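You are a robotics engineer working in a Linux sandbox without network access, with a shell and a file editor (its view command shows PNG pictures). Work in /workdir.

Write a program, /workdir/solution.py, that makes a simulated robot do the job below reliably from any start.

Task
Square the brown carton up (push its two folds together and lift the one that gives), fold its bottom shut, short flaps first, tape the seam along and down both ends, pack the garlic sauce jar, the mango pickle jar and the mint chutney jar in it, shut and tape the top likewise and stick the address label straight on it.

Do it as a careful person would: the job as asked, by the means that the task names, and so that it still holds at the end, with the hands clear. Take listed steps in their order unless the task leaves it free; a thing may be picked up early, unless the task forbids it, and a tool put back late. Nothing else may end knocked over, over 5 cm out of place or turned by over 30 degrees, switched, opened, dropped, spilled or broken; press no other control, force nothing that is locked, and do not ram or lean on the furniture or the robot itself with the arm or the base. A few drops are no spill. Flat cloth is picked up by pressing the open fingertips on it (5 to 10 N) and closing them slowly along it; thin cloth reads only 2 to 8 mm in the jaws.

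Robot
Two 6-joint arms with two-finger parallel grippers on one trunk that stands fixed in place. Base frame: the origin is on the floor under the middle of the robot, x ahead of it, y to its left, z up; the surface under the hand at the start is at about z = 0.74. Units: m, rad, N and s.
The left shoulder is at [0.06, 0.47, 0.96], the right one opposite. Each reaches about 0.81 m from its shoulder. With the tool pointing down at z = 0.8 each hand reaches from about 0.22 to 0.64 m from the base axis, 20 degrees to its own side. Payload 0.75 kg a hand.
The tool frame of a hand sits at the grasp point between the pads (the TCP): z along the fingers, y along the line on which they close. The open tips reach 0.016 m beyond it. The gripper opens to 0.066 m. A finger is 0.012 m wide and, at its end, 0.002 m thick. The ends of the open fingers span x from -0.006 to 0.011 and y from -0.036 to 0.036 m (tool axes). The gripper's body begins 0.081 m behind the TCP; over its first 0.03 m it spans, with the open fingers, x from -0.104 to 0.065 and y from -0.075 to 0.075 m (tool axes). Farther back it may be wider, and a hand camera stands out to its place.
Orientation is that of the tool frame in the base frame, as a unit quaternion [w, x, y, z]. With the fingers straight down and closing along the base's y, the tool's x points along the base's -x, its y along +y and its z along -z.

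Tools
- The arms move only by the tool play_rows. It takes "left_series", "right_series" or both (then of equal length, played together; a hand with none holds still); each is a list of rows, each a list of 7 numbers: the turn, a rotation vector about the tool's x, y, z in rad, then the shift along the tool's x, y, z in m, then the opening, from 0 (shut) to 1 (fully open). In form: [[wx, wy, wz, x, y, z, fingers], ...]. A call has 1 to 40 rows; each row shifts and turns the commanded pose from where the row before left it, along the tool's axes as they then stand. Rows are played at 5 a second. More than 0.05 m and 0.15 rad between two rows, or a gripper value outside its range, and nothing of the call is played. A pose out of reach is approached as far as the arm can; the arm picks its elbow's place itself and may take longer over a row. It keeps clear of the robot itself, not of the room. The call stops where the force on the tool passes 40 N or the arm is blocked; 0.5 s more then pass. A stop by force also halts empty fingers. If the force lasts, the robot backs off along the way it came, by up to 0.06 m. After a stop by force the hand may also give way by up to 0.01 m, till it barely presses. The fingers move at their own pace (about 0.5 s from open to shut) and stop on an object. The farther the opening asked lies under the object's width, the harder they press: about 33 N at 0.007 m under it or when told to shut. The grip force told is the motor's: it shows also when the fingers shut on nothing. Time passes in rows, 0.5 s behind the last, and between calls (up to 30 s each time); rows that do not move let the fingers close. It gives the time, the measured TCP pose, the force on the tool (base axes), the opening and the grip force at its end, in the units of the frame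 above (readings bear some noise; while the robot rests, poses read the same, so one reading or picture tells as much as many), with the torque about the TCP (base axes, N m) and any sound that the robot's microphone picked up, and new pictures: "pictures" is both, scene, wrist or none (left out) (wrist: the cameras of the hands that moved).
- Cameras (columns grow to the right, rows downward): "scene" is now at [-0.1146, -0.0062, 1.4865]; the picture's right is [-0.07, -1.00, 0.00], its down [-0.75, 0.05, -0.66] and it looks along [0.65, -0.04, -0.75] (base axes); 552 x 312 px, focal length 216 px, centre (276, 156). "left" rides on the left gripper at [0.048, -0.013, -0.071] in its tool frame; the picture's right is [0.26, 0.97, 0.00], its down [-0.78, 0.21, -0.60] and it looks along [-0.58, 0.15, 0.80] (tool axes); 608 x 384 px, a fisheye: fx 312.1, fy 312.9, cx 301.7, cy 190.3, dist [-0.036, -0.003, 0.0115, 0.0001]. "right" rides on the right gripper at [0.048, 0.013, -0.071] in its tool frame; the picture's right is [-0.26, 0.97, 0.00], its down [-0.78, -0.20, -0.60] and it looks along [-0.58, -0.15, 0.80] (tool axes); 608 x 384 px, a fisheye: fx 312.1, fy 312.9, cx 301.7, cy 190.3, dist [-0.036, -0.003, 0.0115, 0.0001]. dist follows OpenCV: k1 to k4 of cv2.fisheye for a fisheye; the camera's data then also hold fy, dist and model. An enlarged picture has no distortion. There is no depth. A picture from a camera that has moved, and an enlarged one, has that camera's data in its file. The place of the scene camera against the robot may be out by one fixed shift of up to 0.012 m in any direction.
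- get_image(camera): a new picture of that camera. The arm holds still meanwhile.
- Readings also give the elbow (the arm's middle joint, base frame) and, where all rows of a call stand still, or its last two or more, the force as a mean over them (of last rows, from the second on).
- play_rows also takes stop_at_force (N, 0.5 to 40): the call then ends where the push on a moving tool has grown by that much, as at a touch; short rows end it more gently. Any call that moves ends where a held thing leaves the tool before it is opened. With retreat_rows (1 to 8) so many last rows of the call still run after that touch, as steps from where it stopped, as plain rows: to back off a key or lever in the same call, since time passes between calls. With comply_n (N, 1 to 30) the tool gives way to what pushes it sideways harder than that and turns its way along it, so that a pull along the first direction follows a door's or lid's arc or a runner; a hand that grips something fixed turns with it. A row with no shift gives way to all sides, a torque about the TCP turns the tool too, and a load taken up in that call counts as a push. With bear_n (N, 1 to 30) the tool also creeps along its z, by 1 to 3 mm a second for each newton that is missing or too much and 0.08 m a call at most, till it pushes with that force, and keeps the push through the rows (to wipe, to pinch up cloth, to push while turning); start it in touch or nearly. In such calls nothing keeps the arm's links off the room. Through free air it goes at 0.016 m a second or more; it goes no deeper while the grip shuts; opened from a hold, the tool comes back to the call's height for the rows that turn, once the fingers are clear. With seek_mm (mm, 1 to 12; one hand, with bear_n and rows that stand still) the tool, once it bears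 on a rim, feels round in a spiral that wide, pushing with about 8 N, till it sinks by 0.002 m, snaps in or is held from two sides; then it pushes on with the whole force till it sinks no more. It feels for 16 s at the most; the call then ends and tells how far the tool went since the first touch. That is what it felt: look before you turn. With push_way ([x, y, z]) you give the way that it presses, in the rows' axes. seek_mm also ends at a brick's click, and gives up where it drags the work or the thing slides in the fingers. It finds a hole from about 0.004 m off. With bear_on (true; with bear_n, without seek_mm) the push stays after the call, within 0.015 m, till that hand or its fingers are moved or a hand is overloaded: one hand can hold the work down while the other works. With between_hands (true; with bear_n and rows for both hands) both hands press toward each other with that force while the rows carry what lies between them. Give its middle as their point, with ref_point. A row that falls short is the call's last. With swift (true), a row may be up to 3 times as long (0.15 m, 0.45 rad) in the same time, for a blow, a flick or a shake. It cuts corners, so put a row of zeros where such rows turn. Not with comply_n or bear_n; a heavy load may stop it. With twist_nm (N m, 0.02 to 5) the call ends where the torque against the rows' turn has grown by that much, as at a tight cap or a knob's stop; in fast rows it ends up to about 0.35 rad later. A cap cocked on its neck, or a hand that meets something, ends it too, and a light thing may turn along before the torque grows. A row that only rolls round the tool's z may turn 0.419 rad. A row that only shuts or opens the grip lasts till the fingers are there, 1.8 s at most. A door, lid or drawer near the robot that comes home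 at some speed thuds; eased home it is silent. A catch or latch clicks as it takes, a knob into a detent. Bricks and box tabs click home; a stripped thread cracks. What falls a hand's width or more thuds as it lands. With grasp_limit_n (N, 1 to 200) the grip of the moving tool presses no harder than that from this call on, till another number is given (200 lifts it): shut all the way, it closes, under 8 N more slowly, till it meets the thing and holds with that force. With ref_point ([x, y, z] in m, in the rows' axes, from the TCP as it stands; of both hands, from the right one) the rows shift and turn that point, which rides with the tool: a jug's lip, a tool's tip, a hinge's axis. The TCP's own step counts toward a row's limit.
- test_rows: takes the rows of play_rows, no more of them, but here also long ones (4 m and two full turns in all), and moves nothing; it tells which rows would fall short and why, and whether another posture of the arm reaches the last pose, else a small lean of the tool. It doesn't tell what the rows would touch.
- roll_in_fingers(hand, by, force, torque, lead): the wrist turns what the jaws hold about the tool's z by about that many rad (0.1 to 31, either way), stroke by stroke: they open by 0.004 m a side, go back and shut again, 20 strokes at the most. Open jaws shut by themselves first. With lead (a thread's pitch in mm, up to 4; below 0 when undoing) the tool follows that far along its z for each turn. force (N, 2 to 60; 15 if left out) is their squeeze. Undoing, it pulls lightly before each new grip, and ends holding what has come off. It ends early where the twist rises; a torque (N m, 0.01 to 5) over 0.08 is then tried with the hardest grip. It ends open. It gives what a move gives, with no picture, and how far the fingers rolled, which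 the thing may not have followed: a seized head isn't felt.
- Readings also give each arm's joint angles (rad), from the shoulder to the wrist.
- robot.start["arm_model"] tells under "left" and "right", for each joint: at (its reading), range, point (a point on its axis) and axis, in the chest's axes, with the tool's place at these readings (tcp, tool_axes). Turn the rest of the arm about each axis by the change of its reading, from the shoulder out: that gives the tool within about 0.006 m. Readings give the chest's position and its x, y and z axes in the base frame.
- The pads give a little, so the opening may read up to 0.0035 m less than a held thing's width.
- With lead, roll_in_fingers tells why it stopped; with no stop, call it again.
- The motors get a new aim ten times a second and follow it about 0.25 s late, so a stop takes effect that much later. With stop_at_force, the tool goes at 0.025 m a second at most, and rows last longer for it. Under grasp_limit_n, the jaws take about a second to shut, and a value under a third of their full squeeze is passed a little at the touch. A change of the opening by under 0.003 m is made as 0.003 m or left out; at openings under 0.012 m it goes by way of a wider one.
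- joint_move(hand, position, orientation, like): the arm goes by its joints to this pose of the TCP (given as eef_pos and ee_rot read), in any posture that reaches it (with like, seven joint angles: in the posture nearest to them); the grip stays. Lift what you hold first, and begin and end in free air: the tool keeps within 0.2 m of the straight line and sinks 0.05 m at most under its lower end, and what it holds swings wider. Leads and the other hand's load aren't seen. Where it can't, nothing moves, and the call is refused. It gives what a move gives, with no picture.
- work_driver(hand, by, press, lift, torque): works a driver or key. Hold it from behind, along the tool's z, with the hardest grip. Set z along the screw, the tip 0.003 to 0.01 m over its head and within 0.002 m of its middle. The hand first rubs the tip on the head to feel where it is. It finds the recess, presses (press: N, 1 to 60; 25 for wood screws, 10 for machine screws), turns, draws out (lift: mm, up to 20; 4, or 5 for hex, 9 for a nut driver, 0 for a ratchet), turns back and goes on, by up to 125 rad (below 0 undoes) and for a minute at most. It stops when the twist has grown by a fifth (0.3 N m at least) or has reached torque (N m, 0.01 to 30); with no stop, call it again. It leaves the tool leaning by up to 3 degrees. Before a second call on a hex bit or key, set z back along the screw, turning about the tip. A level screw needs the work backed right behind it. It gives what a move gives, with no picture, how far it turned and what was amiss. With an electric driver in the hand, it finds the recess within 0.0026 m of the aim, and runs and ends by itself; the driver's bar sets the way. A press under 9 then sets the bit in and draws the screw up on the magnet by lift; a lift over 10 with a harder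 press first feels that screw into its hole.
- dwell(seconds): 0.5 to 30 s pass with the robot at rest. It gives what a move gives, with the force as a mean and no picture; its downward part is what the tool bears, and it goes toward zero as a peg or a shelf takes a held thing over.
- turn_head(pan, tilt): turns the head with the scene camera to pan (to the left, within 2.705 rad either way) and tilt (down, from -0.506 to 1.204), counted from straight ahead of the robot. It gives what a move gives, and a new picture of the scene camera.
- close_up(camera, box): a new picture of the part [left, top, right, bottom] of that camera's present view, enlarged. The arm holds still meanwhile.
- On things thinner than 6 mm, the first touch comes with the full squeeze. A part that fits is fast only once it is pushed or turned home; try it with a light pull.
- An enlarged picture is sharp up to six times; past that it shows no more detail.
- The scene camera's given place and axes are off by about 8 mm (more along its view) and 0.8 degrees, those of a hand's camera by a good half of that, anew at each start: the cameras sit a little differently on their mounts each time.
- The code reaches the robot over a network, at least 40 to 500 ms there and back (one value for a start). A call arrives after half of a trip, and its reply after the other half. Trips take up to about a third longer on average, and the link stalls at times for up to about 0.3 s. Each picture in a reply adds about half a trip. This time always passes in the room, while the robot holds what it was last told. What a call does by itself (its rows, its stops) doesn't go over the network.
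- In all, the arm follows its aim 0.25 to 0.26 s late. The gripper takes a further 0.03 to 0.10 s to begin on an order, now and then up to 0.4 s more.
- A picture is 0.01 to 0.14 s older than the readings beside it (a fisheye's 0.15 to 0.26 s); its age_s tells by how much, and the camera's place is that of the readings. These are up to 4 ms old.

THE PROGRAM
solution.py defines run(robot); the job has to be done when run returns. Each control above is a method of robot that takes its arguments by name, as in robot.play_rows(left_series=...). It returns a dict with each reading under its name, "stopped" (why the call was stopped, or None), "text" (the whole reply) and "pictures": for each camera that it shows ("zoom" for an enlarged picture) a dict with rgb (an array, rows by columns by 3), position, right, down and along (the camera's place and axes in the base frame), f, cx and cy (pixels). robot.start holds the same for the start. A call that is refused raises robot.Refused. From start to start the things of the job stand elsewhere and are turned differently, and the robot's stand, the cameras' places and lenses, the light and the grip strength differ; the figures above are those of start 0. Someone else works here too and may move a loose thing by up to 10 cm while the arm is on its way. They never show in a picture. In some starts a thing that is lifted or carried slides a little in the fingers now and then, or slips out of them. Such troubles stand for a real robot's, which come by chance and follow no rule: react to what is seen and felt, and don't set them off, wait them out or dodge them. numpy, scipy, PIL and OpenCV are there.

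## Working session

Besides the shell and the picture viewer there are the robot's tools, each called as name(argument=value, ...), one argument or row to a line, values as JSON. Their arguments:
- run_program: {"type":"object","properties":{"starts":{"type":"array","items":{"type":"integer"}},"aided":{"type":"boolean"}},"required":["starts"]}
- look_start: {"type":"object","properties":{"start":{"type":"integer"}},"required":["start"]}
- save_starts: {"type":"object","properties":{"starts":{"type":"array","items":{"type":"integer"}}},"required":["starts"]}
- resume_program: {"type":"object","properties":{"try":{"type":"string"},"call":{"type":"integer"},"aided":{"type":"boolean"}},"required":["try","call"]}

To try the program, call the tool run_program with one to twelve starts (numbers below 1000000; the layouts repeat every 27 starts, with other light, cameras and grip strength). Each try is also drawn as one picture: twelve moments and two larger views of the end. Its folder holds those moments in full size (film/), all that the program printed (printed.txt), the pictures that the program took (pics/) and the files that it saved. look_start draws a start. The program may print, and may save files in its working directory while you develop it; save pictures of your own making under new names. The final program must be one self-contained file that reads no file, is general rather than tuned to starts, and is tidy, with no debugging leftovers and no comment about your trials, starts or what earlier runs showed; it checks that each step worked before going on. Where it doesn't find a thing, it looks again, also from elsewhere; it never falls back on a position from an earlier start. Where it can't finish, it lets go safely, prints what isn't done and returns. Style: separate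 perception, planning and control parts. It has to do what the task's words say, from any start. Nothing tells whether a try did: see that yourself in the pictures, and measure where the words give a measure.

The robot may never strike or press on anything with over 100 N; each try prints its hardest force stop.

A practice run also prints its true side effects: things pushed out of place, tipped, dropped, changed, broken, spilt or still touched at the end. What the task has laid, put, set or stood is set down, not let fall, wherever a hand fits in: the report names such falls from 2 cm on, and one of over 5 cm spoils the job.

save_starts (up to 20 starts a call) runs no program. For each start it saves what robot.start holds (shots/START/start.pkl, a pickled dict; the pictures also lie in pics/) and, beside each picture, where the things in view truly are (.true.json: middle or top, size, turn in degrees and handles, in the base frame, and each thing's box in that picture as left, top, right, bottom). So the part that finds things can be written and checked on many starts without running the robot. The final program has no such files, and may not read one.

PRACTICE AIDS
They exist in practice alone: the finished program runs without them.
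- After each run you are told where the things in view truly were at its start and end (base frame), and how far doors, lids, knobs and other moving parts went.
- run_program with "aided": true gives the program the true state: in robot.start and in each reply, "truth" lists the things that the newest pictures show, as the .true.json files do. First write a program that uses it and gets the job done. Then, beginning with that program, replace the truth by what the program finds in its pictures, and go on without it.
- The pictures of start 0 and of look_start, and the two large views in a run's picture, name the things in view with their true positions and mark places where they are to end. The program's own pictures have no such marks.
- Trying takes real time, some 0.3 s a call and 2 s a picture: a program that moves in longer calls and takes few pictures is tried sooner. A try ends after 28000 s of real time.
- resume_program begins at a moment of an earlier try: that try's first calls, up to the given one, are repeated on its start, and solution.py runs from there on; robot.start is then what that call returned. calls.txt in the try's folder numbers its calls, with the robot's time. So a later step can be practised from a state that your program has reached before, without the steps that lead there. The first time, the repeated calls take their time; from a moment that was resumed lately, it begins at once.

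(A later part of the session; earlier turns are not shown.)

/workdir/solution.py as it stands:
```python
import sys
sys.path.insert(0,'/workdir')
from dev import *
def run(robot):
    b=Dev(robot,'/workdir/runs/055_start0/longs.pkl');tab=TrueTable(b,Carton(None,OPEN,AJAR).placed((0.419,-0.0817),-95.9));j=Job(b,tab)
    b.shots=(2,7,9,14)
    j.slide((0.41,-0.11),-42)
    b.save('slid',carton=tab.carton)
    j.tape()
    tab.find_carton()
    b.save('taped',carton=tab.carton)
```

```bash
cd /workdir; ls; wc -l src/*.py dev.py solution.py fake.py
```

```text
__pycache__
dev.py
fake.py
film.sh
last.sh
lib.py
mont.py
pics
runs
shots
solution.py
src
start0
tmp
  187 src/a_geometry.py
  224 src/b_control.py
  119 src/c_space.py
  297 src/d_plan.py
  165 src/e_see.py
  128 src/f_job.py
  171 dev.py
   11 solution.py
   52 fake.py
 1354 total
```

```bash
cd /workdir; cat src/a_geometry.py src/b_control.py
```

```text
import itertools
import re

import cv2
import numpy as np
from scipy.optimize import least_squares
from scipy.spatial.transform import Rotation

# ======================================================================
# Geometry
# ======================================================================

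X, Y, Z = np.eye(3)
HANDS = ("left", "right")


class Trouble(Exception):
    """A step could not be done."""


def unit(v):
    v = np.asarray(v, float)
    return v / np.linalg.norm(v)


def level(v):
    """The horizontal unit vector under v."""
    return unit([v[0], v[1], 0.0])


def rot(axis, degrees):
    return Rotation.from_rotvec(unit(axis) * np.radians(degrees)).as_matrix()


def rot_exp(v):
    return Rotation.from_rotvec(np.asarray(v, float)).as_matrix()


def rot_log(R):
    return Rotation.from_matrix(R).as_rotvec()


def heading(degrees):
    return rot(Z, degrees) @ X


def yaw_of(v):
    return float(np.degrees(np.arctan2(v[1], v[0])))


def pose(p, R):
    T = np.eye(4)
    T[:3, :3], T[:3, 3] = R, p
    return T


def axes(z, y=None, x=None):
    """Tool axes with the fingers along z, and y or x as near as can be to the one given."""
    z = unit(z)
    if y is None:
        y = np.cross(z, x)
    y = np.asarray(y, float)
    y = unit(y - z * (y @ z))
    return np.column_stack([np.cross(y, z), y, z])


def lean(toward, degrees):
    """A finger direction that points down and, by this angle, toward a level direction."""
    t = np.radians(degrees)
    return np.asarray(toward) * np.sin(t) - Z * np.cos(t)


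def put(spot, point, R):
    """The tool pose with axes R that brings a spot of the tool to a point of the room."""
    return pose(np.asarray(point) - R @ np.asarray(spot, float), R)


def apply(T, p):
    return np.asarray(p, float) @ T[:3, :3].T + T[:3, 3]


def shifted(T, d):
    return pose(T[:3, 3] + d, T[:3, :3])


def turned(T, R, about):
    return pose(about + R @ (T[:3, 3] - about), R @ T[:3, :3])


def blend(A, B, t):
    turn = rot_log(A[:3, :3].T @ B[:3, :3])
    return pose(A[:3, 3] + (B[:3, 3] - A[:3, 3]) * t, A[:3, :3] @ rot_exp(turn * t))


def apart(A, B):
    """Distance and angle between two poses."""
    return np.linalg.norm(B[:3, 3] - A[:3, 3]), np.linalg.norm(rot_log(A[:3, :3].T @ B[:3, :3]))


# ======================================================================
# Arm model
# ======================================================================

SHOULDER = {"left": np.array([0.06, 0.47, 0.96]), "right": np.array([0.06, -0.47, 0.96])}
MIRROR = {"left": -1.0, "right": 1.0}
UPPER_ARM, FOREARM, HAND_LENGTH, ELBOW_SET = 0.3059, 0.300, 0.1997, np.arctan2(0.06, 0.3)
JOINT_LOW = np.array([-3.054, -1.815, 0.035, -3.054, -1.8326, -3.054])
JOINT_HIGH = np.array([3.054, 1.2217, 3.106, 3.054, 2.199, 3.054])
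JOINT_STIFFNESS = np.array([300.0, 350.0, 380.0, 90.0, 90.0, 15.0])
JAW = 0.066
TIP = 0.016


def _rz(a):
    c, s = np.cos(a), np.sin(a)
    return np.array([[c, -s, 0], [s, c, 0], [0, 0, 1]])


def _ry(a):
    c, s = np.cos(a), np.sin(a)
    return np.array([[c, 0, s], [0, 1, 0], [-s, 0, c]])


def links(hand, q):
    """Elbow, wrist and tool pose at the joint angles q."""
    m = MIRROR[hand]
    waist = _rz(m * q[0])
    elbow = SHOULDER[hand] + waist @ _ry(q[1] + ELBOW_SET)[:, 2] * UPPER_ARM
    fore = waist @ _ry(q[1] + q[2])
    wrist = elbow + fore[:, 2] * FOREARM
    R = fore @ _rz(m * q[3]) @ _ry(q[4]) @ _rz(m * q[5])
    return elbow, wrist, pose(wrist + R[:, 2] * HAND_LENGTH, R)


def forward(hand, q):
    return links(hand, q)[2]


def postures(hand, T):
    """The joint angles that reach a pose: wrist bent forward first, then backward."""
    m = MIRROR[hand]
    d = T[:3, 3] - T[:3, 2] * HAND_LENGTH - SHOULDER[hand]
    reach = np.linalg.norm(d)
    if not 0.12 < reach < UPPER_ARM + FOREARM - 0.002:
        return []
    waist, pitch = np.arctan2(d[1], d[0]), np.arctan2(np.hypot(d[0], d[1]), d[2])
    upper = pitch - np.arccos((UPPER_ARM**2 + reach**2 - FOREARM**2) / (2 * UPPER_ARM * reach))
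    fore = pitch + np.arccos((FOREARM**2 + reach**2 - UPPER_ARM**2) / (2 * FOREARM * reach))
    M = (_rz(waist) @ _ry(fore)).T @ T[:3, :3]
    return [np.array([m * waist, upper - ELBOW_SET, fore - upper + ELBOW_SET,
                      m * np.arctan2(s * M[1, 2], s * M[0, 2]), s * np.arccos(np.clip(M[2, 2], -1, 1)),
                      m * np.arctan2(s * M[2, 1], -s * M[2, 0])]) for s in (1, -1)]


def inverse(hand, T, near):
    """The joint angles for a pose that follow on from the angles near, or None."""
    found = postures(hand, T)
    for q in found:
        q[[3, 5]] += 2 * np.pi * np.round((near - q)[[3, 5]] / (2 * np.pi))
    return min(found, key=lambda q: np.abs(q - near).sum(), default=None)


def within_limits(q, margin=0.09):
    return q is not None and (q > JOINT_LOW + margin).all() and (q < JOINT_HIGH - margin).all()


def joint_lag(hand, q):
    """How far the soft joints rest from their command: the sag, and half the friction band."""
    m = MIRROR[hand]
    elbow, wrist, T = links(hand, q)
    out = _rz(m * q[0])[:, 0]
    upper, fore, tool = (elbow - SHOULDER[hand]) @ out, (wrist - elbow) @ out, T[:3, 2] @ out
    frame = _rz(m * q[0]) @ _ry(q[1] + q[2])
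    weight = np.cross(T[:3, 2], -Z)
    sag = [0.0, 2 + 66 * upper + 42 * fore + 4 * tool, 4.0,
           6 * m * weight @ frame[:, 2], 6 * weight @ (frame @ _rz(m * q[3]))[:, 1], 0.0]
    band = [3.0, 10.4 + 28 * upper + 15.7 * fore, 7.5, 3.3, 4.6, 3.4]
    return np.array(sag) * 1e-3, np.array(band) * 1e-3


def jacobian(hand, q, spot=(0, 0, 0)):
    """How a spot of the tool shifts (first three rows) and the tool turns with each joint."""
    T, columns = forward(hand, q), []
    for d in np.eye(6) * 1e-5:
        U = forward(hand, q + d)
        columns.append(np.r_[apply(U, spot) - apply(T, spot), rot_log(U[:3, :3] @ T[:3, :3].T)])
    return np.column_stack(columns) / 1e-5
from a_geometry import *

# ======================================================================
# Control
# ======================================================================

ROW_SHIFT, ROW_TURN, ROWS_PER_CALL = 0.049, 0.147, 40


class Arm:
    """What one arm has been told, where it is meant to be, its joints' zero errors and the state of their friction."""

    def __init__(self, hand):
        self.hand = hand
        self.command = None
        self.aim = None
        self.way = np.zeros(6)
        self.trim = np.zeros(6)
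        self.zero = np.zeros(6)
        self.opening = 1.0

    def command_for(self, q):
        """The pose to command so that the joints come to rest at q."""
        self.way = np.clip(self.way + (q - self.aim) / 0.002, -1, 1)
        self.aim = q
        sag, band = joint_lag(self.hand, q)
        wanted = q - self.zero - sag + self.way * band - self.trim
        return forward(self.hand, np.clip(wanted, JOINT_LOW + 0.005, JOINT_HIGH - 0.005))


class Arms:
    """Moves both arms along joint paths and makes up for their sag and friction."""

    def __init__(self, robot):
        self.robot = robot
        self.reading = robot.start
        self.arm = {h: Arm(h) for h in HANDS}
        self.halted = None
        self.heard = []
        for h in HANDS:
            self.arm[h].opening = min(1.0, self.gap(h) / JAW)
            self.anchor(h)

    # ---- readings

    def take(self, reply):
        if "left_eef_pos" in reply:
            self.reading = reply
        for sounds in re.findall(r"heard: (.*)", reply["text"]):
            self.heard += sounds.split(", ")
        return reply

    def read_joints(self, hand):
        return np.array(self.reading[hand + "_joint angles"])[[0, 1, 3, 4, 5, 6]]

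    def read_pose(self, hand):
        w, x, y, z = self.reading[hand + "_ee_rot"]
        return pose(self.reading[hand + "_eef_pos"], Rotation.from_quat([x, y, z, w]).as_matrix())

    def joints(self, hand):
        return self.read_joints(hand) + self.arm[hand].zero

    def pose(self, hand):
        return forward(hand, self.joints(hand))

    def set_zero(self, hand, zero):
        arm = self.arm[hand]
        arm.aim, arm.zero = arm.aim + zero - arm.zero, zero

    def aim(self, hand):
        return forward(hand, self.arm[hand].aim)

    def miss(self, hand):
        """From where the tool is meant to be to where it is."""
        return self.pose(hand)[:3, 3] - self.aim(hand)[:3, 3]

    def gap(self, hand):
        return self.reading[hand + "_finger_gap"]

    # ---- motion

    def anchor(self, hand):
        """Make the arm's commanded pose known again by sending it to where it is."""
        T = self.read_pose(hand)
        self._send(hand, T, self.read_joints(hand))
        self._restart(hand, T)

    def _send(self, hand, T, q):
        x, y, z, w = Rotation.from_matrix(T[:3, :3]).as_quat()
        try:
            return not self.take(self.robot.joint_move(hand=hand, position=T[:3, 3].tolist(), orientation=[w, x, y, z],
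                                                       like=np.insert(q, 2, 0.0).tolist()))["stopped"]
        except self.robot.Refused:
            return False

    def _restart(self, hand, command):
        arm = self.arm[hand]
        arm.command, arm.aim, arm.way = command, self.joints(hand), np.zeros(6)

    def play(self, paths, loose=True, **options):
        """Play lists of (joint angles, opening), one for each moving hand. False if the arms were halted.

        With loose, the fingers are not meant to hold anything, so it is no halt when something leaves them."""
        rows, steps_of_rows = {h: [] for h in paths}, []
        for i in range(max(map(len, paths.values()))):
            steps = {h: path[min(i, len(path) - 1)] for h, path in paths.items()}
            goals = {h: self.arm[h].command_for(q) for h, (q, _) in steps.items()}
            spans = [apart(self.arm[h].command, T) for h, T in goals.items()]
            parts = int(max(max(d / ROW_SHIFT, a / ROW_TURN) for d, a in spans)) + 1
            steps_of_rows += [i] * parts
            for h, goal in goals.items():
                arm = self.arm[h]
                arm.opening = float(np.clip(steps[h][1], 0, 1))
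                for k in range(parts):
                    T = blend(arm.command, goal, 1 / (parts - k))
                    D = np.linalg.inv(arm.command) @ T
                    rows[h].append([*rot_log(D[:3, :3]).tolist(), *D[:3, 3].tolist(), arm.opening])
                    arm.command = T
        self.halted = None
        for i in range(0, len(steps_of_rows), ROWS_PER_CALL):
            series = {h + "_series": r[i:i + ROWS_PER_CALL] for h, r in rows.items()}
            reply = self.take(self.robot.play_rows(**series, **options))
            if reply["stopped"] or "out of reach" in reply["text"]:
                self.halted = reply["stopped"] or "out of reach"
                for h in paths:
                    self.anchor(h)
                row = re.search(r"row (\d+)", self.halted)
                if loose and row and "left the tool" in self.halted:
                    step = steps_of_rows[min(i + int(row[1]), len(steps_of_rows) - 1)]
                    return self.play({h: path[min(step, len(path) - 1):] for h, path in paths.items()}, **options)
                return False
        return True

    def solve(self, hand, poses):
        """The joint path through these poses from the arm's present aim."""
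        q, path = self.arm[hand].aim, []
        for T in poses:
            q = inverse(hand, T, q)
            if not within_limits(q, 0.0):
                raise Trouble(f"the {hand} hand cannot reach {T[:3, 3].round(3)}")
            path.append(q)
        return path

    def bearing(self, hand, poses, forces, spot=(0, 0, TIP)):
        """The poses to lead the soft arm through so that a spot of the tool, stopped at the poses given, presses with these forces."""
        forces = np.broadcast_to(forces, (len(poses), 3))
        return [forward(hand, q + force @ jacobian(hand, q, spot)[:3] / JOINT_STIFFNESS) for q, force in zip(self.solve(hand, poses), forces)]

    def follow(self, left=None, right=None, grips=None, **options):
        """Lead the hands through lists of poses, a row for each; grips holds an opening or a list of them."""
        paths = {}
        for h, poses in zip(HANDS, (left, right)):
            grip = (grips or {}).get(h)
            if poses is None and grip is None:
                continue
            qs = self.solve(h, poses) if poses is not None else [self.arm[h].aim]
            grip = self.arm[h].opening if grip is None else grip
            paths[h] = list(zip(qs, np.broadcast_to(grip, len(qs))))
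        return self.play(paths, **options)

    def move(self, left=None, right=None, speed=0.2, grips=None, **options):
        """Move the hands along straight lines, so that they arrive together."""
        goals = {h: [T] for h, T in zip(HANDS, (left, right)) if T is not None}
        return self.trace(**goals, speed=speed, grips=grips, **options)

    def trace(self, left=None, right=None, speed=0.2, grips=None, **options):
        """Lead the hands through lists of poses of equal length, on straight lines between them; grips may hold such lists too."""
        ways = {h: [self.aim(h)] + list(poses) for h, poses in zip(HANDS, (left, right)) if poses is not None}
        lines, marks = {h: [] for h in ways}, [0]
        for i in range(len(next(iter(ways.values()))) - 1):
            spans = [apart(w[i], w[i + 1]) for w in ways.values()]
            n = int(max(max(d * 5 / speed, a / 0.13) for d, a in spans)) + 1
            for h, w in ways.items():
                lines[h] += [blend(w[i], w[i + 1], (k + 1) / n) for k in range(n)]
            marks.append(marks[-1] + n)
        grips = {h: g if np.isscalar(g) else np.interp(np.arange(marks[-1]) + 1, marks, [self.arm[h].opening, *g])
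                 for h, g in (grips or {}).items()}
        return self.follow(**lines, grips=grips, **options)

    def swing(self, left=None, right=None, grips=None):
        """Move the arms by their joints, through lists of joint angles."""
        paths = {}
        for h, stops in zip(HANDS, (left, right)):
            if stops is None:
                continue
            q, path = self.arm[h].aim, []
            for goal in stops:
                samples = [forward(h, q + (goal - q) * t) for t in np.linspace(0, 1, 11)]
                pace = max(max(d / 0.04, a / 0.13) for d, a in map(apart, samples, samples[1:])) * 10
                n = int(max(pace, np.abs(goal - q).max() / 0.2)) + 1
                path += [q + (goal - q) * (i + 1) / n for i in range(n)]
                q = goal
            paths[h] = [(q, (grips or {}).get(h, self.arm[h].opening)) for q in path]
        return self.play(paths)

    def grip(self, left=None, right=None, **options):
        wanted = {h: g for h, g in zip(HANDS, (left, right)) if g is not None}
        return self.play({h: [(self.arm[h].aim, g)] for h, g in wanted.items()}, **options)

    def settle(self, hand, back=0.01 * Z, within=0.0015, along=None, tries=4):
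        """Bring a hand in free air to its aim: learn what it misses by, draw back and come again."""
        arm, goal = self.arm[hand], self.aim(hand)
        for _ in range(tries):
            miss = self.miss(hand)
            if (np.linalg.norm(miss) if along is None else abs(miss @ along)) < within:
                return True
            arm.trim += 0.7 * (self.joints(hand) - arm.aim)
            self.follow(**{hand: [shifted(goal, back * k) for k in (1, 0.4, 0)]})
        return False

    def insist(self, goals, ways, most=0.02, rounds=2):
        """Lead hands that work against something past their goals, along these ways, by as much as they have stayed behind."""
        lead = dict.fromkeys(goals, 0.0)
        for _ in range(rounds):
            for h, T in goals.items():
                lead[h] = float(np.clip(lead[h] + (T[:3, 3] - self.pose(h)[:3, 3]) @ ways[h], 0, most))
            self.move(**{h: shifted(T, lead[h] * ways[h]) for h, T in goals.items()}, speed=0.05)
        return lead

    def rest(self, *hands):
        """Let hands stay where they are, held by their joints' friction and pressing on nothing."""
        for h in hands:
            self.arm[h].aim, self.arm[h].way = self.joints(h), np.zeros(6)
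        self.play({h: [(self.arm[h].aim, self.arm[h].opening)] for h in hands})
```

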